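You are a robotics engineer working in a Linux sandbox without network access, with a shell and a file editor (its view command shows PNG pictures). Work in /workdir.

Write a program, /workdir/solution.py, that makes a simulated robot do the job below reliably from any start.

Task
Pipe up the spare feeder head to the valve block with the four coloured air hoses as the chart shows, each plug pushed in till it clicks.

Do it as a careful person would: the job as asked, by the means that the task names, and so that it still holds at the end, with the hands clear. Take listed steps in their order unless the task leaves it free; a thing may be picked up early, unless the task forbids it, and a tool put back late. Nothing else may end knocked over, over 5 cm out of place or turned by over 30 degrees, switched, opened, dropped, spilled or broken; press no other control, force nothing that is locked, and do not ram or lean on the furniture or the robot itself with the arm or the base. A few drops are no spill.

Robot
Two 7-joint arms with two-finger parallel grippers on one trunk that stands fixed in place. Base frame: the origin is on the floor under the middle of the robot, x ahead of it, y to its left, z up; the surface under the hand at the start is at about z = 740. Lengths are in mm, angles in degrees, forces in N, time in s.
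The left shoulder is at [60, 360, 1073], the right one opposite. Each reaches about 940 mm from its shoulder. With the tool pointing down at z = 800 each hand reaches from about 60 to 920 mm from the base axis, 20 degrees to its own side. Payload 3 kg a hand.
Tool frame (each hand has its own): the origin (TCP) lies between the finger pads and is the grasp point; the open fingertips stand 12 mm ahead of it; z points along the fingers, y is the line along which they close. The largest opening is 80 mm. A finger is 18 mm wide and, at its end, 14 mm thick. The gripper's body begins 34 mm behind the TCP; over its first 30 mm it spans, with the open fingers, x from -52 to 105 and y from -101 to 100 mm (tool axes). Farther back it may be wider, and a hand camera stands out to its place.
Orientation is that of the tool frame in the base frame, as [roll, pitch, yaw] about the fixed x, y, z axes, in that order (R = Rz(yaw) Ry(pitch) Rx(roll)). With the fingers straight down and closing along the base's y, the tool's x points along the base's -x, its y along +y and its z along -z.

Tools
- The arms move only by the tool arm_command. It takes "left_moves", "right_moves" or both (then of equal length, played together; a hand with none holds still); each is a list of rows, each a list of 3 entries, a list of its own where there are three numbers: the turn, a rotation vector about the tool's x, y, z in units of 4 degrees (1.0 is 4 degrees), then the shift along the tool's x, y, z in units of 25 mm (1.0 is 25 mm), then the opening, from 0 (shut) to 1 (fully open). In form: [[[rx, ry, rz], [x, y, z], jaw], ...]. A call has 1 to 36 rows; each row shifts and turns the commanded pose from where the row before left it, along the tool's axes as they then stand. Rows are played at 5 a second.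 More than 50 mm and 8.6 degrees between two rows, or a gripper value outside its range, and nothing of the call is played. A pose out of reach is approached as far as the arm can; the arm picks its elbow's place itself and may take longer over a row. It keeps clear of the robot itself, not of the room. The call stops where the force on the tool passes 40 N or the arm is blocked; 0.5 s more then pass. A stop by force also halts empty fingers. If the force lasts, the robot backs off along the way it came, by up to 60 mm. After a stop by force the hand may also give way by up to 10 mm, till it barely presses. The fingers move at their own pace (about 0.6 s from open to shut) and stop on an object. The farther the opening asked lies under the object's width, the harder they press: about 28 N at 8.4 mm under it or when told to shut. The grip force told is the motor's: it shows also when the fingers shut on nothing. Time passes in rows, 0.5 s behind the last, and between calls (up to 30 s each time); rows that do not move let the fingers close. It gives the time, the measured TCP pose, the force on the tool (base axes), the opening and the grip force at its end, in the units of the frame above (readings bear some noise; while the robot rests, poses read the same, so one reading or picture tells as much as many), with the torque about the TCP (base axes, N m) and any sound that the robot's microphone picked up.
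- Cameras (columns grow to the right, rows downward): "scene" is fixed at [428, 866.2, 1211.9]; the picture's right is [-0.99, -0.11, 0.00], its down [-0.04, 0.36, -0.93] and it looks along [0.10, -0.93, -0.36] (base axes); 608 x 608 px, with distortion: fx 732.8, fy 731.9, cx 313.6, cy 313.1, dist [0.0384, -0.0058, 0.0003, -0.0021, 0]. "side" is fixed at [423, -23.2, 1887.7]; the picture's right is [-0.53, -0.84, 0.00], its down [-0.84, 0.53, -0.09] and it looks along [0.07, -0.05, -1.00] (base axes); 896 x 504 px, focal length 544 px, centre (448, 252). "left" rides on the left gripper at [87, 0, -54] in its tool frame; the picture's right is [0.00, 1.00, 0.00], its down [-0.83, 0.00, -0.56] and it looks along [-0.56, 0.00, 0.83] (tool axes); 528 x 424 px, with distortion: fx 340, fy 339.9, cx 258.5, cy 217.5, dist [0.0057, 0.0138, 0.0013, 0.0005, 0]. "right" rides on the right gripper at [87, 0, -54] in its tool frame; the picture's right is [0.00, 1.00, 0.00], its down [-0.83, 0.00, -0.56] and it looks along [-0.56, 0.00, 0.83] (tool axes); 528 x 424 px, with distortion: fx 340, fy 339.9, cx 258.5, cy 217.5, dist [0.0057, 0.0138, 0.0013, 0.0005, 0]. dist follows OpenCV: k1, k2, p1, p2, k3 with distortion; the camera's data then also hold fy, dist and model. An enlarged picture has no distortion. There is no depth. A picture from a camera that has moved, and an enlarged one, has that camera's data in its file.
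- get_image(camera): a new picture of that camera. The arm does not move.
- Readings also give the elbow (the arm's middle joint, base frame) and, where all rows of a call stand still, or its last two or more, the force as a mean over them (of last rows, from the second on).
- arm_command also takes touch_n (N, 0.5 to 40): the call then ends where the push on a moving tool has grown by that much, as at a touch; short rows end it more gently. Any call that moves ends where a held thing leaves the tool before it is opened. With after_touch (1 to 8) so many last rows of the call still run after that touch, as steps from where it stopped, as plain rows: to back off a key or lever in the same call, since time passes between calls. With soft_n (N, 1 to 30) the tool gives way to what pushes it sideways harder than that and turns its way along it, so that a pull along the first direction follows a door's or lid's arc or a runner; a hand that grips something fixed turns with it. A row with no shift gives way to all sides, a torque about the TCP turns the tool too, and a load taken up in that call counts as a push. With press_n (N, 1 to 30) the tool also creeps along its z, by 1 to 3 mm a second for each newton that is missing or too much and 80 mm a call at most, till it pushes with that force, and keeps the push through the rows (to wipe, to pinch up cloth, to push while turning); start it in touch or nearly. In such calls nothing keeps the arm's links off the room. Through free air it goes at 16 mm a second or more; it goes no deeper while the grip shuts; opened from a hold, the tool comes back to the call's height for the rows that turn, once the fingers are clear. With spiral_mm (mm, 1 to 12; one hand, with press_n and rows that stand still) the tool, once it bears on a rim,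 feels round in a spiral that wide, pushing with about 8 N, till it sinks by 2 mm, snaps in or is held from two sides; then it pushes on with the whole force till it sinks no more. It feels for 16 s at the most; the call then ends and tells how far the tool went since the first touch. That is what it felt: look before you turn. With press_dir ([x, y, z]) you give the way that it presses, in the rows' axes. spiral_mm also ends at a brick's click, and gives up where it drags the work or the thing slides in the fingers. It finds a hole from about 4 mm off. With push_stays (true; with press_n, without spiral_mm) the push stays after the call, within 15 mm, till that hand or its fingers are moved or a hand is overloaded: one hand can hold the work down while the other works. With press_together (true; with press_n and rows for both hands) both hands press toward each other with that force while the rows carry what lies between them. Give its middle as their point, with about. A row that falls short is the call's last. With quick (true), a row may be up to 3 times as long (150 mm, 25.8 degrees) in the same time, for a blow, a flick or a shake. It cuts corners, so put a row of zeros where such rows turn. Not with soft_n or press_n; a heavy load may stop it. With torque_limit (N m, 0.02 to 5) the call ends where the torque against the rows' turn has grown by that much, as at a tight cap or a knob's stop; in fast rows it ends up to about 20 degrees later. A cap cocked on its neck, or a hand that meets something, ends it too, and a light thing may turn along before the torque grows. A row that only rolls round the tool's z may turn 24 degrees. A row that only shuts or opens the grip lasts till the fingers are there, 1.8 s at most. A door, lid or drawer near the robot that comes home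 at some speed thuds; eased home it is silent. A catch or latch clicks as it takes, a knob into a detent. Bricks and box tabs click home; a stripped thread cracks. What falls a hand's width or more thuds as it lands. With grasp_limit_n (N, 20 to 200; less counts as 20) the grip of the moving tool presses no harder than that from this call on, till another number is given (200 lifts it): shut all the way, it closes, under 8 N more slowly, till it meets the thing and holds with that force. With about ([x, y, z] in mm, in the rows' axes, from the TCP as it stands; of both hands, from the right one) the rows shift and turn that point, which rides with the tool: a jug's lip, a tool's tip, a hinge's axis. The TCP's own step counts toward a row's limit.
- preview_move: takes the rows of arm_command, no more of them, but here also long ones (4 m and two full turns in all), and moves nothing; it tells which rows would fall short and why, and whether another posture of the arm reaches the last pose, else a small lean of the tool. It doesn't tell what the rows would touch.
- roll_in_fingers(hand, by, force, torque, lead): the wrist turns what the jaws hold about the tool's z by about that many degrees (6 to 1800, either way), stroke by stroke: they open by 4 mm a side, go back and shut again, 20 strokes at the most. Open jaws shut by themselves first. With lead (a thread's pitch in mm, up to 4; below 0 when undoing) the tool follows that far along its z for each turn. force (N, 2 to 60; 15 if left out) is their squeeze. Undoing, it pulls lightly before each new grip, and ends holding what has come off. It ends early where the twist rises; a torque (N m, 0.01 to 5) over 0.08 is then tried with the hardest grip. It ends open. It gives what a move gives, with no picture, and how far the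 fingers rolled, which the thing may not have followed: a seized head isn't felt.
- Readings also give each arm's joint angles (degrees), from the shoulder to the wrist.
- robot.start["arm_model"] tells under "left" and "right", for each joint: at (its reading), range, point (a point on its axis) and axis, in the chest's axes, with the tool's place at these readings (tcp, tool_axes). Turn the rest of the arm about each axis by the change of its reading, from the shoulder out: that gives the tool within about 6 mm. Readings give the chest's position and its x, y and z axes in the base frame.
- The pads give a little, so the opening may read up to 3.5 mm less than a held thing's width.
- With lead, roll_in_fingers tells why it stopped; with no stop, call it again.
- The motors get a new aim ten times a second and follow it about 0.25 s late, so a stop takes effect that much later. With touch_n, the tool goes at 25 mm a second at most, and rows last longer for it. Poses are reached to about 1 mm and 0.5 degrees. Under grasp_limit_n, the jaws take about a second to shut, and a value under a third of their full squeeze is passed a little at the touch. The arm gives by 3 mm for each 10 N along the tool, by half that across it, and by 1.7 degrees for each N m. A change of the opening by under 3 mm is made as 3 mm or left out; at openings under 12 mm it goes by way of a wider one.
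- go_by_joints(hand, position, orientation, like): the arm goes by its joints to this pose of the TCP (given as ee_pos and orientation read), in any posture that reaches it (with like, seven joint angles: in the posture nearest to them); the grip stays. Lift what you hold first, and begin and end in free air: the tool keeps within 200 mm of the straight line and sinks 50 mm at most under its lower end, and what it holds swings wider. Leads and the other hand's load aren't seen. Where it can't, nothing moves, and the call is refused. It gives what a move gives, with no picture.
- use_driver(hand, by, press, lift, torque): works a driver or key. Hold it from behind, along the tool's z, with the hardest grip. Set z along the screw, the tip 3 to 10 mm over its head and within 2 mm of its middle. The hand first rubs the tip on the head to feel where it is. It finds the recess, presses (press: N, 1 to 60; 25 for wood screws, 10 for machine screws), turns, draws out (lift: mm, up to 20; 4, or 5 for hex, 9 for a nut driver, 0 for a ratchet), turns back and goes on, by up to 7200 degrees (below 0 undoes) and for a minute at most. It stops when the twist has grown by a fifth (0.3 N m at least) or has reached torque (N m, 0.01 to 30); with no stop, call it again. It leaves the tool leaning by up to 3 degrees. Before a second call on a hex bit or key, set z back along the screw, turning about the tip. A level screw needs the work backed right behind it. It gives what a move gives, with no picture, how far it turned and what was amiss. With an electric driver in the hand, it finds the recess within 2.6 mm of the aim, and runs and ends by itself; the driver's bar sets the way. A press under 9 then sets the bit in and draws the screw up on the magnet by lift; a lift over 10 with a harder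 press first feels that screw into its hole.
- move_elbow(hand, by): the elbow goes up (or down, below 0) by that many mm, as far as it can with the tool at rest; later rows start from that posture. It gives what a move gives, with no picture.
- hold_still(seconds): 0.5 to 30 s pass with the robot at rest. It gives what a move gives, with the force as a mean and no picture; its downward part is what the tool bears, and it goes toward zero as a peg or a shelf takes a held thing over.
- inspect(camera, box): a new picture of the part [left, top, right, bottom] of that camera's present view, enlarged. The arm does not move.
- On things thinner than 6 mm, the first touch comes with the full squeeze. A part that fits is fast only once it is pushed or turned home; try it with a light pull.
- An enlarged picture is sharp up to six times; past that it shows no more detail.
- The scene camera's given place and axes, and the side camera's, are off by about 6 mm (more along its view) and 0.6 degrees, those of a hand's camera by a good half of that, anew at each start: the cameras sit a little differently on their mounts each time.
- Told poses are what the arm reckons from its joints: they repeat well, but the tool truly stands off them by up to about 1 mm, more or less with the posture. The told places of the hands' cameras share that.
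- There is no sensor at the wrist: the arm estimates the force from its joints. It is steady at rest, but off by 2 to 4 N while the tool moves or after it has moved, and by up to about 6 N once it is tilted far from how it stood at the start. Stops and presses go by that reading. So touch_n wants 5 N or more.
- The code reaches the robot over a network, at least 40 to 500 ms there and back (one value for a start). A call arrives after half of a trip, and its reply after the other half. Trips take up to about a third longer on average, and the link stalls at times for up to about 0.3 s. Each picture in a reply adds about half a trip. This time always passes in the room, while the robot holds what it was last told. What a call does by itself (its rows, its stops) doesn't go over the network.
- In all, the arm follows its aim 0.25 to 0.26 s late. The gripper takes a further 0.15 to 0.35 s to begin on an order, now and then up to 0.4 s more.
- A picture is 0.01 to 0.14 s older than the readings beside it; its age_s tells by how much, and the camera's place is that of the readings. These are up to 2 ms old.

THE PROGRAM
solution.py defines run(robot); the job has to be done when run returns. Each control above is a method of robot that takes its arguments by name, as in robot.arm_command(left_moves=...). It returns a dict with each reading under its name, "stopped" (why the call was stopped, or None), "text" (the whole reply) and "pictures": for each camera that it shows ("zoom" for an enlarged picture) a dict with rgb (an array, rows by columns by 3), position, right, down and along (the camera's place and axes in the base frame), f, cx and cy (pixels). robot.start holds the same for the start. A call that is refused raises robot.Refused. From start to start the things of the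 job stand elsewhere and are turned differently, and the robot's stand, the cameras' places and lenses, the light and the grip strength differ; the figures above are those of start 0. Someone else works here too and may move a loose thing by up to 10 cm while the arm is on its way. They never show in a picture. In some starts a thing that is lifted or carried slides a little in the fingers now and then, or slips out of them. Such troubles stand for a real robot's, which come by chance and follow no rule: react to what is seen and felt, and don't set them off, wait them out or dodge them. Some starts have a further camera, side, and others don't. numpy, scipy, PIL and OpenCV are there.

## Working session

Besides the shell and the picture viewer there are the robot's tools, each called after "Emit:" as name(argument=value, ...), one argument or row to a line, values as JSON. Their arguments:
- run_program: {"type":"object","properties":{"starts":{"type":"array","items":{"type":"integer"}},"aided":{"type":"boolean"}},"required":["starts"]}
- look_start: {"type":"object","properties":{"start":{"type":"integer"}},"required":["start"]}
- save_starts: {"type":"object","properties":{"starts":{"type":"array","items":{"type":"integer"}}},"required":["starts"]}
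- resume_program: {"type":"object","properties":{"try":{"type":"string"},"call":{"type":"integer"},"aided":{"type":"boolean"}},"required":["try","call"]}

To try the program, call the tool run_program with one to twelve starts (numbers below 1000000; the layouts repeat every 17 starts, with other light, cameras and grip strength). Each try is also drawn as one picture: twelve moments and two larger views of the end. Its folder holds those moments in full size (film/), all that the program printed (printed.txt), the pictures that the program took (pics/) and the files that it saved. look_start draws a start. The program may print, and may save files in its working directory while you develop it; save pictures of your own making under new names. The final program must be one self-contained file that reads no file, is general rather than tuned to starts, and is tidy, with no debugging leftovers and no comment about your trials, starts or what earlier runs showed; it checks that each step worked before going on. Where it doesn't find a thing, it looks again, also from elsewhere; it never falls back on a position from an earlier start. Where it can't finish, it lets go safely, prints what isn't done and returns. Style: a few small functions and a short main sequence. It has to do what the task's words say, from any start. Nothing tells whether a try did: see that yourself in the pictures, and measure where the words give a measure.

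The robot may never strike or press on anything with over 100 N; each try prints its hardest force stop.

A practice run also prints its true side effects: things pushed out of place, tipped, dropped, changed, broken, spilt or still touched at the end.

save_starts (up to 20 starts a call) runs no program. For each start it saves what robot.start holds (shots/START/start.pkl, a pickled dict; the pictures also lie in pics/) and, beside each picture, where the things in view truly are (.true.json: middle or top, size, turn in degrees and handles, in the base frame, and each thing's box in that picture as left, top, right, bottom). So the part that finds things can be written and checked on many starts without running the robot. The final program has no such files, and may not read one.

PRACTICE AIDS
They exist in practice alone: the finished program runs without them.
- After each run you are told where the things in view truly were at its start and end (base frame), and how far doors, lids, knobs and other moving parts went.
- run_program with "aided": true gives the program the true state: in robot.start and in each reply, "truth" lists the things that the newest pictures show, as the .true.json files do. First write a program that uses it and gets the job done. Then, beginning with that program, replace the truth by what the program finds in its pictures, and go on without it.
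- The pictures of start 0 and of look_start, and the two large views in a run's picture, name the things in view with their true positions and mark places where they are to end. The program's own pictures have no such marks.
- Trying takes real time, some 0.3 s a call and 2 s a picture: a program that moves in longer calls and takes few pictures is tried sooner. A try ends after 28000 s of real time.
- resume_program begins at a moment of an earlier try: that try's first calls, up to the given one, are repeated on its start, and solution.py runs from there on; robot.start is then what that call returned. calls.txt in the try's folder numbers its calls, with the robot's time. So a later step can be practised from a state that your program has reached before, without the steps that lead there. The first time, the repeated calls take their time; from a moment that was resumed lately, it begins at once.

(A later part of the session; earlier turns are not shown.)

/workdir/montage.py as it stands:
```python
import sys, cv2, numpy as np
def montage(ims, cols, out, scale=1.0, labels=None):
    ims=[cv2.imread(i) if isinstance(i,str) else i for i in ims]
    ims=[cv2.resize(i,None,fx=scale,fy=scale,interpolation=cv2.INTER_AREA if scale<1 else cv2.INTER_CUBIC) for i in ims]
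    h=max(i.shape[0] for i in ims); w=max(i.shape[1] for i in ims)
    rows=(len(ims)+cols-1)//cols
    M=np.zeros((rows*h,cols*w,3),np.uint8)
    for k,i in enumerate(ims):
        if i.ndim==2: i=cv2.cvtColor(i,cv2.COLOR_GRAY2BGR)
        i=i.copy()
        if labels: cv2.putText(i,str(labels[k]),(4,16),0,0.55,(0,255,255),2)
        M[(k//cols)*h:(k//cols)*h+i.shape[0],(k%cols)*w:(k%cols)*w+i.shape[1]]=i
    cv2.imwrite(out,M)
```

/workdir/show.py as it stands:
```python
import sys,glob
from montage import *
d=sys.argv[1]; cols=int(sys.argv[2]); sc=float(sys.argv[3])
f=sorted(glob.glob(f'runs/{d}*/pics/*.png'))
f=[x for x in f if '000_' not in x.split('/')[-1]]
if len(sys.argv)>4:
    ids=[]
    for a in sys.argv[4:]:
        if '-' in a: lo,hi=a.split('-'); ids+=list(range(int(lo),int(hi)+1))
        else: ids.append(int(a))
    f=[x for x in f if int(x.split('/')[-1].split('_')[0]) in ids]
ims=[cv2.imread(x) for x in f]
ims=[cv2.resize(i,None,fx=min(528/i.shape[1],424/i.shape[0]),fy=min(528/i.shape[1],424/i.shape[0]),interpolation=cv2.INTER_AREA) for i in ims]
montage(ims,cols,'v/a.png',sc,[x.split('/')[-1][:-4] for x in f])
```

```bash
cd /workdir; sed -e 's/left_//g' -e 's/| orientation[^|]*//' -e 's/| contact_force[^|]*//' -e 's/| wrist_torque[^|]*//' -e 's/| finger_force[^|]*//' runs/004_start0/printed.txt | cut -c1-330 | head -30
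```

```text
0 2.7 0.9 time: 13.2 | ee_pos: [649.7, 47.2, 799.1] | mean force: [1.0, 0.52, 3.49] | opening: 13.8 
1 5.8 1.3 time: 14.4 | ee_pos: [652.9, 47.6, 799.3] | mean force: [1.48, -0.28, 1.95] | opening: 13.8 
2 8.7 -0.1 time: 15.7 | ee_pos: [655.6, 46.2, 799.3] | mean force: [0.24, 0.65, 1.15] | opening: 13.8 
3 10.3 2.2 time: 17.0 | ee_pos: [657.2, 46.3, 799.2] | mean force: [2.12, -0.6, 2.67] | opening: 13.8 
4 11.7 1.6 time: 18.2 | ee_pos: [658.7, 46.3, 799.4] | mean force: [1.87, 1.56, 1.92] | opening: 13.8 
5 12.8 1.1 time: 19.5 | ee_pos: [659.6, 45.5, 799.2] | mean force: [1.31, 1.1, 1.92] | opening: 13.8 
6 14.4 0.1 time: 20.8 | ee_pos: [661.3, 45.9, 799.2] | mean force: [0.56, 1.85, 2.15] | opening: 13.8 
7 15.5 -2.6 time: 22.0 | ee_pos: [662.6, 46.5, 799.7] | mean force: [-2.48, 5.39, 1.62] | opening: 13.8 
8 16.6 -2.8 time: 23.3 | ee_pos: [663.7, 46.4, 799.5] | mean force: [-1.51, 6.7, 2.86] | opening: 13.8 
9 17.5 -3.8 time: 24.6 | ee_pos: [664.6, 46.4, 799.6] | mean force: [-2.98, 4.6, 3.4] | opening: 13.8 
10 18.0 -6.7 time: 25.9 | ee_pos: [665.1, 46.3, 799.6] | mean force: [-5.31, 5.68, 2.98] | opening: 13.8 
11 21.3 -3.9 time: 27.1 | ee_pos: [668.3, 45.7, 799.3] | mean force: [-3.33, 6.13, 5.26] | opening: 13.8 
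12 21.8 -6.3 time: 28.4 | ee_pos: [668.8, 45.7, 799.3] | mean force: [-5.32, 5.33, 4.66] | opening: 13.8 
13 22.5 -7.2 time: 29.7 | ee_pos: [669.5, 45.2, 799.6] | mean force: [-5.96, 7.75, 3.03] | opening: 13.8 
14 23.1 -10.0 time: 30.9 | ee_pos: [670.1, 45.3, 799.6] | mean force: [-8.88, 7.08, 3.15] | opening: 13.8 
15 23.8 -13.5 time: 32.2 | ee_pos: [670.8, 45.1, 799.7] | mean force: [-11.77, 8.12, 4.06] | opening: 13.8 
16 24.0 -14.7 time: 33.5 | ee_pos: [670.9, 45.0, 799.7] | mean force: [-13.38, 8.65, 4.52] | opening: 13.8 
17 24.9 -21.8 time: 34.8 | ee_pos: [671.8, 44.7, 799.6] | mean force: [-19.95, 10.46, 10.51] | opening: 13.8 
18 24.9 -23.9 time: 36.0 | ee_pos: [671.8, 44.7, 799.6] | mean force: [-22.21, 10.72, 9.62] | opening: 13.8 
19 25.0 -31.7 time: 37.3 | ee_pos: [671.9, 44.7, 799.6] | mean force: [-29.33, 13.77, 13.01] | opening: 13.8 
20 25.0 -34.3 time: 38.5 | ee_pos: [671.9, 44.7, 799.6] | mean force: [-32.2, 14.27, 13.66] | opening: 13.8 
[{'name': 'yellow hose plug', 'centre': [672.0, 45.0, 790.0], 'size': [15.0, 15.0, 49.0], 'yaw': -101.0, 'tilt': 90, 'foot_top_z': [782.0, 797.0]}, {'name': 'yellow hose plug', 'centre': [572.0, -54.0, 748.0], 'size': [15.0, 15.0, 49.0], 'yaw': -128.0, 'tilt': 90, 'foot_top_z': [739.0, 756.0]}]
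0 25.0 -31.4 time: 40.0 | ee_pos: [671.9, 44.7, 799.6] | mean force: [-29.33, 13.76, 12.97] | opening: 13.8 
1 25.0 -23.7 time: 41.3 | ee_pos: [671.9, 44.7, 799.6] | mean force: [-23.26, 10.77, 10.26] | opening: 13.8 
2 25.0 -21.2 time: 42.5 | ee_pos: [671.9, 44.7, 799.6] | mean force: [-19.44, 10.18, 8.9] | opening: 13.8 
3 25.0 -16.8 time: 43.8 | ee_pos: [671.9, 44.7, 799.5] | mean force: [-15.62, 7.85, 7.76] | opening: 13.8 
4 24.9 -11.3 time: 45.0 | ee_pos: [671.8, 44.7, 799.5] | mean force: [-10.02, 7.19, 6.59] | opening: 13.8 
5 24.9 -7.1 time: 46.3 | ee_pos: [671.8, 44.7, 799.5] | mean force: [-6.28, 5.1, 5.49] | opening: 13.8 
6 24.8 -1.6 time: 47.6 | ee_pos: [671.7, 44.7, 799.4] | mean force: [-0.78, 4.46, 4.26] | opening: 13.8 
7 24.8 2.3 time: 48.9 | ee_pos: [671.7, 44.8, 799.4] | mean force: [2.88, 2.24, 3.08] | opening: 13.8 
```

```bash
cd /workdir; sed -n '12p;18p' runs/004_start0/printed.txt; grep -i -c "click\|sound\|heard" runs/004_start0/printed.txt runs/003_start0/printed.txt; sed -e 's/.*finger_force: [0-9.]*//' runs/004_start0/printed.txt | cut -c1-200| sort | uniq -c
```

```text
11 21.3 -3.9 time: 27.1 | left_ee_pos: [668.3, 45.7, 799.3] | left_orientation: [179.8, 22.2, 168.7] | left_contact_force: [-2.8, 5.6, 5.0] | left_mean force: [-3.33, 6.13, 5.26] | left_wrist_torque: [-0.05, 0.11, 0.28] | left_opening: 13.8 | left_finger_force: 27.6 ['stopped', 'text', 'time', 'truth', 'pictures']
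17 24.9 -21.8 time: 34.8 | left_ee_pos: [671.8, 44.7, 799.6] | left_orientation: [179.6, 21.8, 168.5] | left_contact_force: [-20.1, 10.4, 10.5] | left_mean force: [-19.95, 10.46, 10.51] | left_wrist_torque: [0.07, 0.27, 0.16] | left_opening: 13.8 | left_finger_force: 28.0 ['stopped', 'text', 'time', 'truth', 'pictures']
runs/004_start0/printed.txt:0
runs/003_start0/printed.txt:0
     16 
     21  ['stopped', 'text', 'time', 'truth', 'pictures']
      1 [{'name': 'yellow hose plug', 'centre': [672.0, 45.0, 790.0], 'size': [15.0, 15.0, 49.0], 'yaw': -101.0, 'tilt': 90, 'foot_top_z': [782.0, 797.0]}, {'name': 'yellow hose plug', 'centre': [572.0, -54.0
```

```bash
cd /workdir; cat > base.py <<'E'
import numpy as np, cv2, pickle, time, os
from scipy.spatial.transform import Rotation as Rot
np.set_printoptions(precision=1,suppress=True,linewidth=200)
up=np.array([0,0,1.])
def pose_of(r, hand):
    return np.array(r[hand+'_ee_pos'],float), Rot.from_euler('xyz', r[hand+'_orientation'], degrees=True).as_matrix()

def tool_rot(yaw, tilt=0.0, roll=0.0):
    base=np.diag([-1.,1.,-1.])
    return Rot.from_euler('z',yaw,degrees=True).as_matrix()@Rot.from_euler('x',roll,degrees=True).as_matrix()@Rot.from_euler('y',-tilt,degrees=True).as_matrix()@base

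def rows_to(p0,R0,p1,R1,jaw,step=40.,turn=7.,n=None):
    rv=Rot.from_matrix(R0.T@R1).as_rotvec()
    if n is None: n=int(max(1,np.ceil(np.linalg.norm(p1-p0)/step),np.ceil(np.degrees(np.linalg.norm(rv))/turn)))
    rows=[];R=R0
    for i in range(n):
        rows.append([(np.degrees(rv)/n/4).tolist(),(R.T@(p1-p0)/n/25).tolist(),jaw])
        R=R@Rot.from_rotvec(rv/n).as_matrix()
    return rows
def dirv(y): return np.array([np.cos(np.radians(y)),np.sin(np.radians(y)),0])
def extra(r): return ' | '.join(l for l in r['text'].split('\n') if not l.startswith(('right_','chest','left_','left joints','right joints','time')))
def proj(c,P):
    q=np.array(P,float)-c['position']; return np.array([c['cx']+c['f']*(q@c['right'])/(q@c['along']),c['cy']+c['f']*(q@c['down'])/(q@c['along'])])
class Bot:
    def __init__(s,robot):
        s.robot=robot; s.r=robot.start; s.jaw={h:1. if s.r[h+'_opening']>20 else 0. for h in ('left','right')}
        s.cmd={h:pose_of(s.r,h) for h in ('left','right')}
    def go(s,hand,p,R=None,jaw=None,step=40.,turn=7.,still=0,**kw):
        if jaw is not None: s.jaw[hand]=jaw
        p0,R0=s.cmd[hand]; p=np.array(p,float)
        if R is None: R=R0
        rows=rows_to(p0,R0,p,R,s.jaw[hand],step,turn)+[[[0,0,0],[0,0,0],s.jaw[hand]]]*still
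        t=time.time()
        for i in range(0,len(rows),36):
            s.r=s.robot.arm_command(**{hand+'_moves':rows[i:i+36]},**kw)
        p1,R1=pose_of(s.r,hand)
        s.cmd[hand]=(p1,R1) if s.r['stopped'] or 'press_n' in kw else (p,R)
        print(hand,'t',s.r['time'],p1,'err',np.round(p1-p,1),np.round(np.degrees(Rot.from_matrix(R1@R.T).as_rotvec()),2),'F',s.r[hand+'_contact_force'],'open',s.r[hand+'_opening'],s.r['stopped'],extra(s.r),'wall',round(time.time()-t,1))
        return s.r
    def zoom(s,cam,P,w):
        if cam in ('scene','side'): c=s.robot.start['pictures'][cam]
        else: c=s.robot.get_image(camera=cam)['pictures'][cam]
        H,W=c['rgb'].shape[:2]
        u=proj(c,P); u=np.clip(u,[w,w*H/W],[W-w,H-w*H/W])
        return s.robot.inspect(camera=cam,box=[int(u[0]-w),int(u[1]-w*H/W),int(u[0]+w),int(u[1]+w*H/W)])
def tp(r,name): print([(t['centre'],t['yaw'],t['tilt']) for t in r['truth'] if t['name']==name+' hose plug'])
E
cat base.py > solution.py; cat >> solution.py <<'E'

def run(robot):
    b=Bot(robot)
    T=22
    P=np.array([579,62,747.5])-dirv(-15)*7; R=tool_rot(-15,T)
    b.go('left',P+up*70,R,jaw=0.45)
    b.go('left',P+up*8,R,step=15,touch_n=8)
    r=b.go('left',P+up*8,R,jaw=0.0)
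    b.go('left',P+up*52,R,step=15)
    S=np.array([681.2,41.1,790]); n=dirv(-11.5); R=tool_rot(-11.5,T)
    b.go('left',S-n*42+up*8,R,step=15)
    b.go('right',[560,-150,900],tool_rot(60,20))
    b.go('right',[615,-120,830],tool_rot(70,35))
    tp(b.zoom('right',S-n*30,70),'yellow')
    b.go('left',S-n*31+up*8,R,step=3)
    tp(b.zoom('right',S-n*30,70),'yellow')
    r=b.go('left',S-n*31+up*8,R,still=10,press_n=28,press_dir=(R.T@n).tolist())
    tp(b.zoom('right',S-n*30,70),'yellow')
    r=b.go('left',b.cmd['left'][0],R,still=10,press_n=28,press_dir=(R.T@n).tolist(),spiral_mm=3)
    print(r['text'])
    tp(b.zoom('right',S-n*30,70),'yellow')
    p,R=b.cmd['left']
    b.go('left',p,R,jaw=0.35)
    b.go('left',p-n*25+up*60,R,step=15)
    tp(b.zoom('right',S-n*30,70),'yellow')
E
```

```text
(no output)
```

Emit:
run_program(
  starts=[0],
  aided=true,
)

```text
start 0: the program ran to its end; ended at 32 s after 22 calls; force stops 1, the hardest at 168 N; side effects: none; picture: runs/005_start0/film.png
truly, at the start (base frame, mm): red air hose middle [479.0, -89.0, 743.0]; red hose plug middle [600.0, -83.0, 747.0], turned -109.0 degrees; red hose plug middle [570.0, -168.0, 747.0], turned -109.0 degrees; blue air hose middle [529.0, 296.0, 743.0]; blue hose plug middle [636.0, 241.0, 747.0], turned -139.0 degrees; blue hose plug middle [567.0, 182.0, 747.0], turned -139.0 degrees; yellow air hose middle [460.0, 48.0, 743.0]; yellow hose plug middle [579.0, 62.0, 747.0], turned -105.0 degrees; yellow hose plug middle [556.0, -25.0, 747.0], turned -105.0 degrees; green air hose middle [392.0, -397.0, 743.0]; green hose plug middle [495.0, -333.0, 747.0], turned -80.0 degrees; green hose plug middle [510.0, -422.0, 747.0], turned -80.0 degrees
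truly, at the end (base frame, mm): red air hose middle [479.0, -89.0, 743.0]; red hose plug middle [600.0, -83.0, 747.0], turned -109.0 degrees; red hose plug middle [570.0, -168.0, 747.0], turned -109.0 degrees; blue air hose middle [529.0, 296.0, 743.0]; blue hose plug middle [636.0, 241.0, 747.0], turned -139.0 degrees; blue hose plug middle [567.0, 182.0, 747.0], turned -139.0 degrees; yellow air hose middle [530.0, 54.0, 756.0]; yellow hose plug middle [672.0, 46.0, 789.0], turned -103.0 degrees; yellow hose plug middle [573.0, -55.0, 748.0], turned -128.0 degrees; green air hose middle [392.0, -397.0, 743.0]; green hose plug middle [495.0, -333.0, 747.0], turned -80.0 degrees; green hose plug middle [510.0, -422.0, 747.0], turned -80.0 degrees; hose chart middle [866.0, -222.0, 913.0], turned -117.0 degrees
easured one wall 2.2
[([647.0, 48.0, 790.0], -101.0, 90), ([568.0, -45.0, 748.0], -120.0, 90)]
left t 15.6 [651.1  48.  797.9] err [ 0.3  0.7 -0.1] [-0.1  0.   0.1] F [-1.1, 1.5, 1.3] open 13.8 None stops so far: 1, the hardest at 168 N wall 1.9
[([658.0, 47.0, 790.0], -101.0, 90), ([570.0, -50.0, 748.0], -123.0, 90)]
left t 18.9 [665.2  46.2 797.3] err [14.4 -1.1 -0.7] [0.4 0.9 0.2] F [-23.8, 14.1, 5.6] open 13.8 None stops so far: 1, the hardest at 168 N wall 3.3
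[([671.0, 45.0, 789.0], -101.0, 92), ([572.0, -54.0, 748.0], -127.0, 90)]
left t 27.6 [665.5  47.3 797.8] err [0.3 1.1 0.5] [-1.3 -0.4 -1.6] F [-1.2, 0.1, 2.7] open 13.8 stopped in row 11 (left hand): it sank and bears again, or is held from two sides; the commanded pose is now the measured one the left tool went since the first touch: [0.3, 1.0, 0.2] | stops so far: 1, the hardest at 168 N | stopped in row 11 (left hand): it sank and bears again, or is held from two sides; the commanded pose is now the measured one wall 8.5
time: 27.6
left_ee_pos: [665.5, 47.3, 797.8]
left_orientation: [-178.7, 22.7, 167.4]
left_contact_force: [-1.2, 0.1, 2.7]
left_mean force: [-8.05, 3.05, 1.22]
left_wrist_torque: [0.01, 0.15, 0.3]
left_opening: 13.8
left_finger_force: 27.6
left_joint angles: [26.9, 41.1, -1.7, 110.2, -23.3, 6.9, 35.7]
left_elbow: [302.0, 240.1, 1256.9]
right_ee_pos: [607.9, -125.6, 842.6]
right_orientation: [-179.5, 32.4, -111.4]
right_contact_force: [2.5, -2.1, 0.1]
right_mean force: [3.07, -2.69, -0.04]
right_wrist_torque: [0.14, 0.15, 0.26]
right_opening: 80.0
right_finger_force: 0.0
right_joint angles: [4.0, 27.0, 20.1, 124.5, 63.8, 15.9, -108.2]
right_elbow: [270.2, -317.1, 1319.0]
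left joints allow a turn about the tool's z of: [270.0, -150.0]
the left tool went since the first touch: [0.3, 1.0, 0.2]
chest position: [0.1, 0.0, 1072.8]
chest axes: [[1.0, 0.0, 0.0], [0.0, 1.0, 0.0], [0.0, 0.0, 1.0]]
stops so far: 1, the hardest at 168 N
stopped in row 11 (left hand): it sank and bears again, or is held from two sides; the commanded pose is now the measured one
[([672.0, 46.0, 789.0], -103.0, 92), ([573.0, -55.0, 748.0], -128.0, 90)]
left t 29.2 [665.5  47.2 797.9] err [ 0.  -0.1  0.1] [0. 0. 0.] F [2.0, 2.6, 1.2] open 27.6 None stops so far: 1, the hardest at 168 N wall 0.9
left t 31.0 [641.2  52.2 857.2] err [ 0.2 -0.1 -0.6] [0. 0. 0.] F [0.5, 0.0, 0.6] open 27.6 None stops so far: 1, the hardest at 168 N wall 0.8
[([672.0, 46.0, 789.0], -103.0, 92), ([573.0, -55.0, 748.0], -128.0, 90)]
```

```bash
cd /workdir; cat runs/005_start0/printed.txt | cut -c1-400; python3 show.py 005 4 0.8
```

```text
left t 2.3 [572.2  63.3 818. ] err [-0.  -0.5  0.5] [ 0.  -0.   0.1] F [0.7, 1.6, 3.8] open 36.1 None  wall 0.9
left t 5.4 [572.4  63.2 755.7] err [ 0.2 -0.6  0.2] [0.  0.1 0.1] F [1.0, -1.9, 4.1] open 36.1 None  wall 1.2
left t 6.7 [572.5  63.  755.9] err [ 0.3 -0.8  0.4] [0.  0.1 0.1] F [0.5, -2.2, 4.8] open 13.8 None  wall 1.0
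left t 7.9 [572.3  63.1 799.6] err [ 0.1 -0.7  0.1] [0.  0.1 0.1] F [1.7, 1.9, 1.9] open 13.8 None  wall 1.4
left t 9.6 [640.2  49.4 797.9] err [ 0.2 -0.1 -0.1] [-0.2  0.   0. ] F [-0.1, 0.4, 3.2] open 13.8 None  wall 2.2
right t 12.1 [ 560.1 -150.8  900.5] err [ 0.1 -0.8  0.5] [0.1 0.  0.1] F [0.9, -2.6, 0.1] open 80.0 None  wall 3.3
right t 13.5 [ 607.7 -125.7  842.4] err [-7.3 -5.7 12.4] [-2.6  0.5 -1.7] F [3.3, -2.4, -0.2] open 80.0 stopped in row 3 (right hand): the force on the tool passed its limit at 168 N (the readings are from after the stop); the commanded pose is now the measured one stops so far: 1, the hardest at 168 N | stopped in row 3 (right hand): the force on the tool passed its limit at 168 N (the readings a
[([647.0, 48.0, 790.0], -101.0, 90), ([568.0, -45.0, 748.0], -120.0, 90)]
left t 15.6 [651.1  48.  797.9] err [ 0.3  0.7 -0.1] [-0.1  0.   0.1] F [-1.1, 1.5, 1.3] open 13.8 None stops so far: 1, the hardest at 168 N wall 1.9
[([658.0, 47.0, 790.0], -101.0, 90), ([570.0, -50.0, 748.0], -123.0, 90)]
left t 18.9 [665.2  46.2 797.3] err [14.4 -1.1 -0.7] [0.4 0.9 0.2] F [-23.8, 14.1, 5.6] open 13.8 None stops so far: 1, the hardest at 168 N wall 3.3
[([671.0, 45.0, 789.0], -101.0, 92), ([572.0, -54.0, 748.0], -127.0, 90)]
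left t 27.6 [665.5  47.3 797.8] err [0.3 1.1 0.5] [-1.3 -0.4 -1.6] F [-1.2, 0.1, 2.7] open 13.8 stopped in row 11 (left hand): it sank and bears again, or is held from two sides; the commanded pose is now the measured one the left tool went since the first touch: [0.3, 1.0, 0.2] | stops so far: 1, the hardest at 168 N | stopped in row 11 (left hand): it sank and bears again, or is held from two si
time: 27.6
left_ee_pos: [665.5, 47.3, 797.8]
left_orientation: [-178.7, 22.7, 167.4]
left_contact_force: [-1.2, 0.1, 2.7]
left_mean force: [-8.05, 3.05, 1.22]
left_wrist_torque: [0.01, 0.15, 0.3]
left_opening: 13.8
left_finger_force: 27.6
left_joint angles: [26.9, 41.1, -1.7, 110.2, -23.3, 6.9, 35.7]
left_elbow: [302.0, 240.1, 1256.9]
right_ee_pos: [607.9, -125.6, 842.6]
right_orientation: [-179.5, 32.4, -111.4]
right_contact_force: [2.5, -2.1, 0.1]
right_mean force: [3.07, -2.69, -0.04]
right_wrist_torque: [0.14, 0.15, 0.26]
right_opening: 80.0
right_finger_force: 0.0
right_joint angles: [4.0, 27.0, 20.1, 124.5, 63.8, 15.9, -108.2]
right_elbow: [270.2, -317.1, 1319.0]
left joints allow a turn about the tool's z of: [270.0, -150.0]
the left tool went since the first touch: [0.3, 1.0, 0.2]
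chest position: [0.1, 0.0, 1072.8]
chest axes: [[1.0, 0.0, 0.0], [0.0, 1.0, 0.0], [0.0, 0.0, 1.0]]
stops so far: 1, the hardest at 168 N
stopped in row 11 (left hand): it sank and bears again, or is held from two sides; the commanded pose is now the measured one
[([672.0, 46.0, 789.0], -103.0, 92), ([573.0, -55.0, 748.0], -128.0, 90)]
left t 29.2 [665.5  47.2 797.9] err [ 0.  -0.1  0.1] [0. 0. 0.] F [2.0, 2.6, 1.2] open 27.6 None stops so far: 1, the hardest at 168 N wall 0.9
left t 31.0 [641.2  52.2 857.2] err [ 0.2 -0.1 -0.6] [0. 0. 0.] F [0.5, 0.0, 0.6] open 27.6 None stops so far: 1, the hardest at 168 N wall 0.8
[([672.0, 46.0, 789.0], -103.0, 92), ([573.0, -55.0, 748.0], -128.0, 90)]
```

View /workdir/v/a.png

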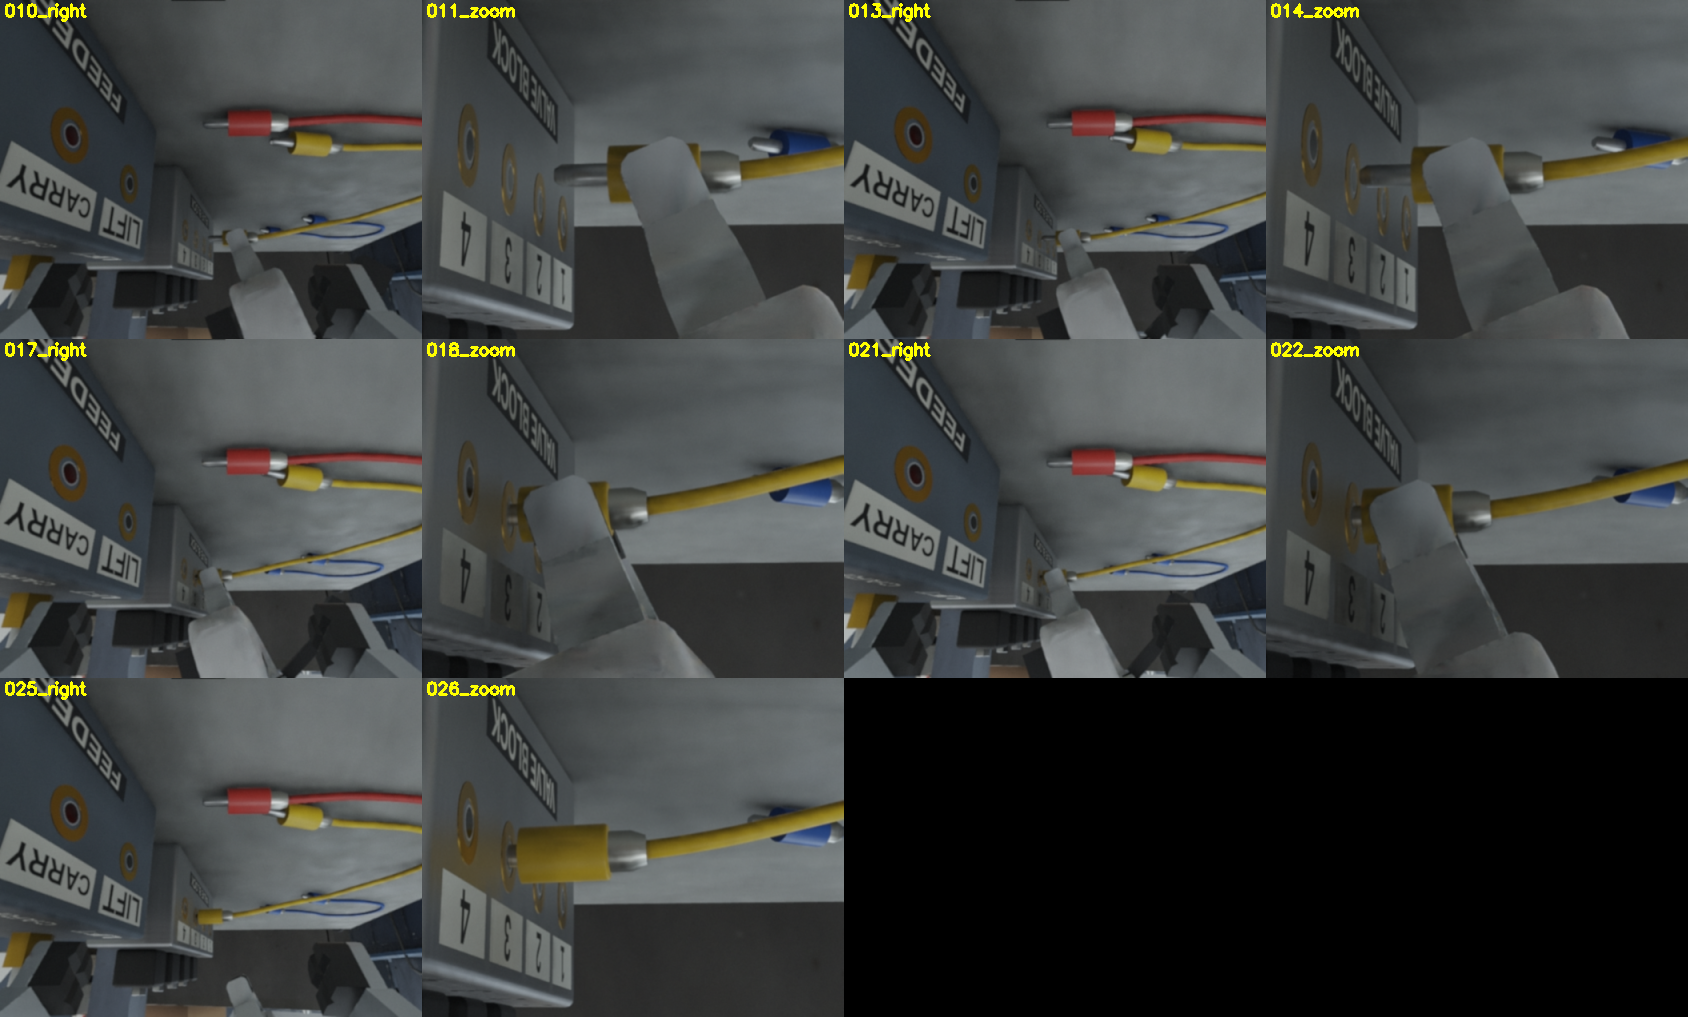

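```bash
cd /workdir; cat base.py > solution.py; cat >> solution.py <<'E'

def both(b,pl,Rl,pr,Rr):
    (p0,R0),(p1,R1)=b.cmd['left'],b.cmd['right']
    n=max(len(rows_to(p0,R0,pl,Rl,1)),len(rows_to(p1,R1,pr,Rr,1)))
    b.r=b.robot.arm_command(left_moves=rows_to(p0,R0,pl,Rl,1,n=n),right_moves=rows_to(p1,R1,pr,Rr,1,n=n))
    b.cmd={'left':(pl,Rl),'right':(pr,Rr)}
    print(b.r['stopped'],b.r['left_ee_pos'],b.r['right_ee_pos'],b.r['left_joint angles'])
def run(robot):
    b=Bot(robot)
    both(b,np.array([500,230,1120.]),tool_rot(0,-15),np.array([500,-230,1120.]),tool_rot(0,-15))
    for h in ('left','right'): robot.get_image(camera=h)
    both(b,np.array([450,190,1010.]),tool_rot(-10,12),np.array([450,-190,1010.]),tool_rot(10,12))
    for h in ('left','right'):
        robot.get_image(camera=h)
E
```

```text
(no output)
```

Emit:
run_program(
  starts=[0,1,2,3,4,5,6,7,8],
)

```text
start 0: the program ran to its end; ended at 4 s after 6 calls; force stops 0; side effects: none; picture: runs/006_start0/film.png
truly, at the start (base frame, mm): red air hose middle [479.0, -89.0, 743.0]; red hose plug middle [600.0, -83.0, 747.0], turned -109.0 degrees; red hose plug middle [570.0, -168.0, 747.0], turned -109.0 degrees; blue air hose middle [529.0, 296.0, 743.0]; blue hose plug middle [636.0, 241.0, 747.0], turned -139.0 degrees; blue hose plug middle [567.0, 182.0, 747.0], turned -139.0 degrees; yellow air hose middle [460.0, 48.0, 743.0]; yellow hose plug middle [579.0, 62.0, 747.0], turned -105.0 degrees; yellow hose plug middle [556.0, -25.0, 747.0], turned -105.0 degrees; green air hose middle [392.0, -397.0, 743.0]; green hose plug middle [495.0, -333.0, 747.0], turned -80.0 degrees; green hose plug middle [510.0, -422.0, 747.0], turned -80.0 degrees
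truly, at the end (base frame, mm): red air hose middle [479.0, -89.0, 743.0]; red hose plug middle [600.0, -83.0, 747.0], turned -109.0 degrees; red hose plug middle [570.0, -168.0, 747.0], turned -109.0 degrees; blue air hose middle [529.0, 296.0, 743.0]; blue hose plug middle [636.0, 241.0, 747.0], turned -139.0 degrees; blue hose plug middle [567.0, 182.0, 747.0], turned -139.0 degrees; yellow air hose middle [460.0, 48.0, 743.0]; yellow hose plug middle [579.0, 62.0, 747.0], turned -105.0 degrees; yellow hose plug middle [556.0, -25.0, 747.0], turned -105.0 degrees; green air hose middle [392.0, -397.0, 743.0]; green hose plug middle [495.0, -333.0, 747.0], turned -80.0 degrees; green hose plug middle [510.0, -422.0, 747.0], turned -80.0 degrees; hose chart middle [866.0, -222.0, 913.0], turned -117.0 degrees
None [500.3, 230.0, 1120.2] [499.5, -230.1, 1119.5] [8.3, -8.4, 6.1, 118.6, 4.7, 84.1, 13.2]
None [449.8, 189.1, 1010.4] [449.8, -190.2, 1010.7] [12.6, -22.0, 12.3, 154.6, 2.6, 35.3, 12.4]

start 1: the program ran to its end; ended at 4 s after 6 calls; force stops 0; side effects: none; picture: runs/006_start1/film.png
truly, at the start (base frame, mm): red air hose middle [378.0, -35.0, 743.0]; red hose plug middle [497.0, -47.0, 747.0], turned -118.0 degrees; red hose plug middle [455.0, -127.0, 747.0], turned -118.0 degrees; blue air hose middle [288.0, 437.0, 743.0]; blue hose plug middle [408.0, 424.0, 747.0], turned -118.0 degrees; blue hose plug middle [365.0, 345.0, 747.0], turned -118.0 degrees; yellow air hose middle [305.0, 257.0, 743.0]; yellow hose plug middle [425.0, 250.0, 747.0], turned -115.0 degrees; yellow hose plug middle [387.0, 168.0, 747.0], turned -115.0 degrees; green air hose middle [382.0, -312.0, 743.0]; green hose plug middle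 [451.0, -214.0, 747.0], turned -57.0 degrees; green hose plug middle [500.0, -289.0, 747.0], turned -57.0 degrees; hose chart middle [802.0, 13.0, 913.0], turned -97.0 degrees
truly, at the end (base frame, mm): red air hose middle [378.0, -35.0, 743.0]; red hose plug middle [497.0, -47.0, 747.0], turned -118.0 degrees; red hose plug middle [455.0, -127.0, 747.0], turned -118.0 degrees; blue air hose middle [288.0, 437.0, 743.0]; blue hose plug middle [408.0, 424.0, 747.0], turned -118.0 degrees; blue hose plug middle [365.0, 345.0, 747.0], turned -118.0 degrees; yellow air hose middle [305.0, 257.0, 743.0]; yellow hose plug middle [425.0, 250.0, 747.0], turned -115.0 degrees; yellow hose plug middle [387.0, 168.0, 747.0], turned -115.0 degrees; green air hose middle [382.0, -312.0, 743.0]; green hose plug middle [451.0, -214.0, 747.0], turned -57.0 degrees; green hose plug middle [500.0, -289.0, 747.0], turned -57.0 degrees; hose chart middle [802.0, 13.0, 913.0], turned -97.0 degrees
None [499.4, 229.8, 1120.1] [499.8, -230.0, 1120.4] [5.7, -8.5, 8.7, 118.6, 4.7, 84.2, 13.3]
None [449.8, 190.2, 1010.2] [449.3, -189.9, 1009.7] [10.4, -22.2, 14.6, 154.6, 4.0, 35.5, 11.5]

start 2: the program ran to its end; ended at 5 s after 6 calls; force stops 0; side effects: none; picture: runs/006_start2/film.png
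truly, at the start (base frame, mm): red air hose middle [479.0, 154.0, 743.0]; red hose plug middle [595.0, 184.0, 747.0], turned -98.0 degrees; red hose plug middle [585.0, 95.0, 747.0], turned -97.0 degrees; blue air hose middle [448.0, 527.0, 743.0]; blue hose plug middle [569.0, 527.0, 747.0], turned -112.0 degrees; blue hose plug middle [535.0, 444.0, 747.0], turned -112.0 degrees; yellow air hose middle [367.0, 209.0, 744.0]; yellow hose plug middle [474.0, 280.0, 747.0], turned -75.0 degrees; yellow hose plug middle [483.0, 171.0, 748.0], turned -85.0 degrees; green air hose middle [542.0, -97.0, 743.0]; green hose plug middle [659.0, -72.0, 747.0], turned -100.0 degrees; green hose plug middle [644.0, -161.0, 747.0], turned -100.0 degrees; hose chart middle [869.0, 212.0, 913.0], turned -83.0 degrees
truly, at the end (base frame, mm): red air hose middle [479.0, 154.0, 743.0]; red hose plug middle [595.0, 184.0, 747.0], turned -98.0 degrees; red hose plug middle [585.0, 95.0, 747.0], turned -97.0 degrees; blue air hose middle [448.0, 527.0, 743.0]; blue hose plug middle [569.0, 527.0, 747.0], turned -112.0 degrees; blue hose plug middle [535.0, 444.0, 747.0], turned -112.0 degrees; yellow air hose middle [367.0, 209.0, 744.0]; yellow hose plug middle [474.0, 280.0, 747.0], turned -75.0 degrees; yellow hose plug middle [483.0, 171.0, 748.0], turned -85.0 degrees; green air hose middle [542.0, -97.0, 743.0]; green hose plug middle [659.0, -72.0, 747.0], turned -100.0 degrees; green hose plug middle [644.0, -161.0, 747.0], turned -100.0 degrees; hose chart middle [869.0, 212.0, 913.0], turned -83.0 degrees
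None [500.0, 229.8, 1119.2] [499.5, -229.7, 1120.0] [9.6, -8.2, 5.1, 118.5, 4.3, 84.3, 13.8]
None [450.0, 190.0, 1010.2] [449.7, -189.3, 1010.6] [13.7, -22.0, 11.1, 154.7, 2.0, 35.1, 12.8]

start 3: the program ran to its end; ended at 7 s after 6 calls; force stops 0; side effects: none; picture: runs/006_start3/film.png
truly, at the start (base frame, mm): red air hose middle [475.0, -28.0, 743.0]; red hose plug middle [595.0, -27.0, 747.0], turned -111.0 degrees; red hose plug middle [562.0, -110.0, 747.0], turned -111.0 degrees; blue air hose middle [313.0, 415.0, 741.0]; blue hose plug middle [433.0, 413.0, 747.0], turned -112.0 degrees; blue hose plug middle [399.0, 331.0, 747.0], turned -112.0 degrees; yellow air hose middle [486.0, 221.0, 743.0]; yellow hose plug middle [568.0, 309.0, 747.0], turned -65.0 degrees; yellow hose plug middle [606.0, 228.0, 747.0], turned -65.0 degrees; green air hose middle [584.0, -181.0, 743.0]; green hose plug middle [698.0, -145.0, 747.0], turned -94.0 degrees; green hose plug middle [692.0, -234.0, 747.0], turned -94.0 degrees; hose chart middle [910.0, 37.0, 913.0], turned -94.0 degrees
truly, at the end (base frame, mm): red air hose middle [475.0, -28.0, 743.0]; red hose plug middle [595.0, -27.0, 747.0], turned -111.0 degrees; red hose plug middle [562.0, -110.0, 747.0], turned -111.0 degrees; blue air hose middle [313.0, 415.0, 741.0]; blue hose plug middle [433.0, 413.0, 747.0], turned -112.0 degrees; blue hose plug middle [399.0, 331.0, 747.0], turned -112.0 degrees; yellow air hose middle [486.0, 221.0, 743.0]; yellow hose plug middle [568.0, 309.0, 747.0], turned -65.0 degrees; yellow hose plug middle [606.0, 228.0, 747.0], turned -65.0 degrees; green air hose middle [584.0, -181.0, 743.0]; green hose plug middle [698.0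, -145.0, 747.0], turned -94.0 degrees; green hose plug middle [692.0, -234.0, 747.0], turned -94.0 degrees
None [499.8, 230.0, 1120.1] [499.8, -230.4, 1120.3] [4.2, -8.3, 10.0, 118.4, 5.2, 84.5, 12.9]
None [449.8, 189.7, 1010.2] [450.4, -190.2, 1010.3] [9.3, -22.2, 15.7, 154.5, 5.0, 35.7, 10.4]

start 4: the program ran to its end; ended at 6 s after 6 calls; force stops 0; side effects: none; picture: runs/006_start4/film.png
truly, at the start (base frame, mm): red air hose middle [544.0, -75.0, 743.0]; red hose plug middle [664.0, -65.0, 747.0], turned -107.0 degrees; red hose plug middle [638.0, -151.0, 747.0], turned -107.0 degrees; blue air hose middle [499.0, 405.0, 741.0]; blue hose plug middle [617.0, 381.0, 747.0], turned -123.0 degrees; blue hose plug middle [569.0, 306.0, 747.0], turned -123.0 degrees; yellow air hose middle [492.0, 139.0, 743.0]; yellow hose plug middle [611.0, 124.0, 747.0], turned -119.0 degrees; yellow hose plug middle [568.0, 45.0, 747.0], turned -119.0 degrees; green air hose middle [396.0, -285.0, 743.0]; green hose plug middle [516.0, -279.0, 747.0], turned -109.0 degrees; green hose plug middle [487.0, -364.0, 747.0], turned -109.0 degrees
truly, at the end (base frame, mm): red air hose middle [544.0, -75.0, 743.0]; red hose plug middle [664.0, -65.0, 747.0], turned -107.0 degrees; red hose plug middle [638.0, -151.0, 747.0], turned -107.0 degrees; blue air hose middle [499.0, 405.0, 741.0]; blue hose plug middle [617.0, 381.0, 747.0], turned -123.0 degrees; blue hose plug middle [569.0, 306.0, 747.0], turned -123.0 degrees; yellow air hose middle [492.0, 139.0, 743.0]; yellow hose plug middle [611.0, 124.0, 747.0], turned -119.0 degrees; yellow hose plug middle [568.0, 45.0, 747.0], turned -119.0 degrees; green air hose middle [396.0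, -285.0, 743.0]; green hose plug middle [516.0, -279.0, 747.0], turned -109.0 degrees; green hose plug middle [487.0, -364.0, 747.0], turned -109.0 degrees
None [500.5, 229.9, 1119.9] [499.8, -229.9, 1119.4] [5.8, -8.3, 8.6, 118.5, 4.8, 84.3, 13.2]
None [449.8, 190.8, 1010.3] [449.4, -190.2, 1010.2] [10.4, -22.2, 14.5, 154.6, 3.8, 35.5, 11.6]

start 5: the program ran to its end; ended at 5 s after 6 calls; force stops 0; side effects: none; picture: runs/006_start5/film.png
truly, at the start (base frame, mm): red air hose middle [556.0, 34.0, 750.0]; red hose plug middle [675.0, 65.0, 747.0], turned -103.0 degrees; red hose plug middle [655.0, -23.0, 747.0], turned -103.0 degrees; blue air hose middle [599.0, 381.0, 743.0]; blue hose plug middle [718.0, 402.0, 747.0], turned -102.0 degrees; blue hose plug middle [699.0, 314.0, 747.0], turned -102.0 degrees; yellow air hose middle [451.0, -45.0, 743.0]; yellow hose plug middle [517.0, 57.0, 747.0], turned -54.0 degrees; yellow hose plug middle [569.0, -16.0, 747.0], turned -54.0 degrees; green air hose middle [479.0, -219.0, 743.0]; green hose plug middle [595.0, -187.0, 747.0], turned -96.0 degrees; green hose plug middle [585.0, -277.0, 747.0], turned -96.0 degrees; hose chart middle [929.0, -5.0, 913.0], turned -73.0 degrees
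truly, at the end (base frame, mm): red air hose middle [556.0, 34.0, 750.0]; red hose plug middle [675.0, 65.0, 747.0], turned -103.0 degrees; red hose plug middle [655.0, -23.0, 747.0], turned -103.0 degrees; blue air hose middle [599.0, 381.0, 743.0]; blue hose plug middle [718.0, 402.0, 747.0], turned -102.0 degrees; blue hose plug middle [699.0, 314.0, 747.0], turned -102.0 degrees; yellow air hose middle [451.0, -45.0, 743.0]; yellow hose plug middle [517.0, 57.0, 747.0], turned -54.0 degrees; yellow hose plug middle [569.0, -16.0, 747.0], turned -54.0 degrees; green air hose middle [479.0, -219.0, 743.0]; green hose plug middle [595.0, -187.0, 747.0], turned -96.0 degrees; green hose plug middle [585.0, -277.0, 747.0], turned -96.0 degrees
None [500.3, 230.2, 1119.9] [499.8, -230.8, 1119.5] [7.6, -8.3, 6.9, 118.5, 4.4, 84.3, 13.2]
None [449.7, 189.8, 1010.7] [449.7, -189.7, 1010.2] [12.0, -22.0, 12.8, 154.5, 3.0, 35.7, 12.1]

start 6: the program ran to its end; ended at 4 s after 6 calls; force stops 0; side effects: none; picture: runs/006_start6/film.png
truly, at the start (base frame, mm): red air hose middle [365.0, -186.0, 743.0]; red hose plug middle [464.0, -117.0, 747.0], turned -77.0 degrees; red hose plug middle [484.0, -205.0, 747.0], turned -77.0 degrees; blue air hose middle [350.0, 428.0, 743.0]; blue hose plug middle [470.0, 416.0, 747.0], turned -117.0 degrees; blue hose plug middle [429.0, 337.0, 747.0], turned -117.0 degrees; yellow air hose middle [288.0, 150.0, 743.0]; yellow hose plug middle [404.0, 182.0, 747.0], turned -96.0 degrees; yellow hose plug middle [395.0, 93.0, 747.0], turned -96.0 degrees; green air hose middle [343.0, -309.0, 743.0]; green hose plug middle [462.0, -292.0, 747.0], turned -103.0 degrees; green hose plug middle [441.0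, -379.0, 747.0], turned -103.0 degrees; hose chart middle [814.0, -71.0, 913.0], turned -92.0 degrees
truly, at the end (base frame, mm): red air hose middle [365.0, -186.0, 743.0]; red hose plug middle [464.0, -117.0, 747.0], turned -77.0 degrees; red hose plug middle [484.0, -205.0, 747.0], turned -77.0 degrees; blue air hose middle [350.0, 428.0, 743.0]; blue hose plug middle [470.0, 416.0, 747.0], turned -117.0 degrees; blue hose plug middle [429.0, 337.0, 747.0], turned -117.0 degrees; yellow air hose middle [288.0, 150.0, 743.0]; yellow hose plug middle [404.0, 182.0, 747.0], turned -96.0 degrees; yellow hose plug middle [395.0, 93.0, 747.0], turned -96.0 degrees; green air hose middle [343.0, -309.0, 743.0]; green hose plug middle [462.0, -292.0, 747.0], turned -103.0 degrees; green hose plug middle [441.0, -379.0, 747.0], turned -103.0 degrees; hose chart middle [814.0, -71.0, 913.0], turned -92.0 degrees
None [499.7, 230.5, 1119.8] [500.1, -230.4, 1120.0] [7.0, -8.5, 7.3, 118.7, 4.8, 84.2, 13.0]
None [450.2, 190.3, 1009.8] [449.4, -189.0, 1009.9] [11.6, -22.1, 13.2, 154.7, 3.5, 35.1, 11.8]

start 7: the program ran to its end; ended at 5 s after 6 calls; force stops 0; side effects: none; picture: runs/006_start7/film.png
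truly, at the start (base frame, mm): red air hose middle [360.0, -181.0, 743.0]; red hose plug middle [454.0, -106.0, 747.0], turned -73.0 degrees; red hose plug middle [480.0, -192.0, 747.0], turned -73.0 degrees; blue air hose middle [516.0, 210.0, 743.0]; blue hose plug middle [608.0, 287.0, 747.0], turned -72.0 degrees; blue hose plug middle [637.0, 202.0, 747.0], turned -72.0 degrees; yellow air hose middle [400.0, 11.0, 743.0]; yellow hose plug middle [514.0, 50.0, 747.0], turned -93.0 degrees; yellow hose plug middle [510.0, -39.0, 747.0], turned -93.0 degrees; green air hose middle [390.0, -371.0, 743.0]; green hose plug middle [504.0, -333.0, 747.0], turned -93.0 degrees; green hose plug middle [499.0, -422.0, 747.0], turned -93.0 degrees; hose chart middle [807.0, -167.0, 913.0], turned -94.0 degrees
truly, at the end (base frame, mm): red air hose middle [360.0, -181.0, 743.0]; red hose plug middle [454.0, -106.0, 747.0], turned -73.0 degrees; red hose plug middle [480.0, -192.0, 747.0], turned -73.0 degrees; blue air hose middle [516.0, 210.0, 743.0]; blue hose plug middle [608.0, 287.0, 747.0], turned -72.0 degrees; blue hose plug middle [637.0, 202.0, 747.0], turned -72.0 degrees; yellow air hose middle [400.0, 11.0, 743.0]; yellow hose plug middle [514.0, 50.0, 747.0], turned -93.0 degrees; yellow hose plug middle [510.0, -39.0, 747.0], turned -93.0 degrees; green air hose middle [390.0, -371.0, 743.0]; green hose plug middle [504.0, -333.0, 747.0], turned -93.0 degrees; green hose plug middle [499.0, -422.0, 747.0], turned -93.0 degrees; hose chart middle [807.0, -167.0, 913.0], turned -94.0 degrees
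None [499.1, 230.4, 1120.6] [499.4, -229.3, 1120.7] [21.0, -8.6, -6.0, 118.8, 3.3, 84.0, 14.3]
None [449.2, 190.6, 1009.8] [449.5, -189.7, 1010.4] [23.1, -21.6, 1.0, 154.8, -4.2, 35.3, 17.2]

start 8: the program ran to its end; ended at 7 s after 6 calls; force stops 0; side effects: none; picture: runs/006_start8/film.png
truly, at the start (base frame, mm): red air hose middle [398.0, -357.0, 743.0]; red hose plug middle [504.0, -302.0, 747.0], turned -83.0 degrees; red hose plug middle [515.0, -391.0, 747.0], turned -83.0 degrees; blue air hose middle [383.0, 120.0, 741.0]; blue hose plug middle [499.0, 152.0, 747.0], turned -96.0 degrees; blue hose plug middle [489.0, 63.0, 747.0], turned -96.0 degrees; yellow air hose middle [495.0, -86.0, 743.0]; yellow hose plug middle [616.0, -81.0, 747.0], turned -109.0 degrees; yellow hose plug middle [586.0, -166.0, 747.0], turned -109.0 degrees; green air hose middle [321.0, -483.0, 743.0]; green hose plug middle [422.0, -418.0, 747.0], turned -79.0 degrees; green hose plug middle [439.0, -506.0, 747.0], turned -79.0 degrees; hose chart middle [793.0, -217.0, 913.0], turned -102.0 degrees
truly, at the end (base frame, mm): red air hose middle [398.0, -357.0, 743.0]; red hose plug middle [504.0, -302.0, 747.0], turned -83.0 degrees; red hose plug middle [515.0, -391.0, 747.0], turned -83.0 degrees; blue air hose middle [383.0, 120.0, 741.0]; blue hose plug middle [499.0, 152.0, 747.0], turned -96.0 degrees; blue hose plug middle [489.0, 63.0, 747.0], turned -96.0 degrees; yellow air hose middle [495.0, -86.0, 743.0]; yellow hose plug middle [616.0, -81.0, 747.0], turned -109.0 degrees; yellow hose plug middle [586.0, -166.0, 747.0], turned -109.0 degrees; green air hose middle [321.0, -483.0, 743.0]; green hose plug middle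 [422.0, -418.0, 747.0], turned -79.0 degrees; green hose plug middle [439.0, -506.0, 747.0], turned -79.0 degrees; hose chart middle [793.0, -217.0, 913.0], turned -102.0 degrees
None [499.7, 229.5, 1119.6] [499.5, -231.0, 1119.8] [17.1, -8.4, -2.1, 118.8, 3.5, 84.0, 14.3]
None [449.6, 189.4, 1009.7] [450.2, -189.7, 1009.3] [19.8, -21.6, 4.6, 154.8, -2.2, 34.9, 16.0]
```

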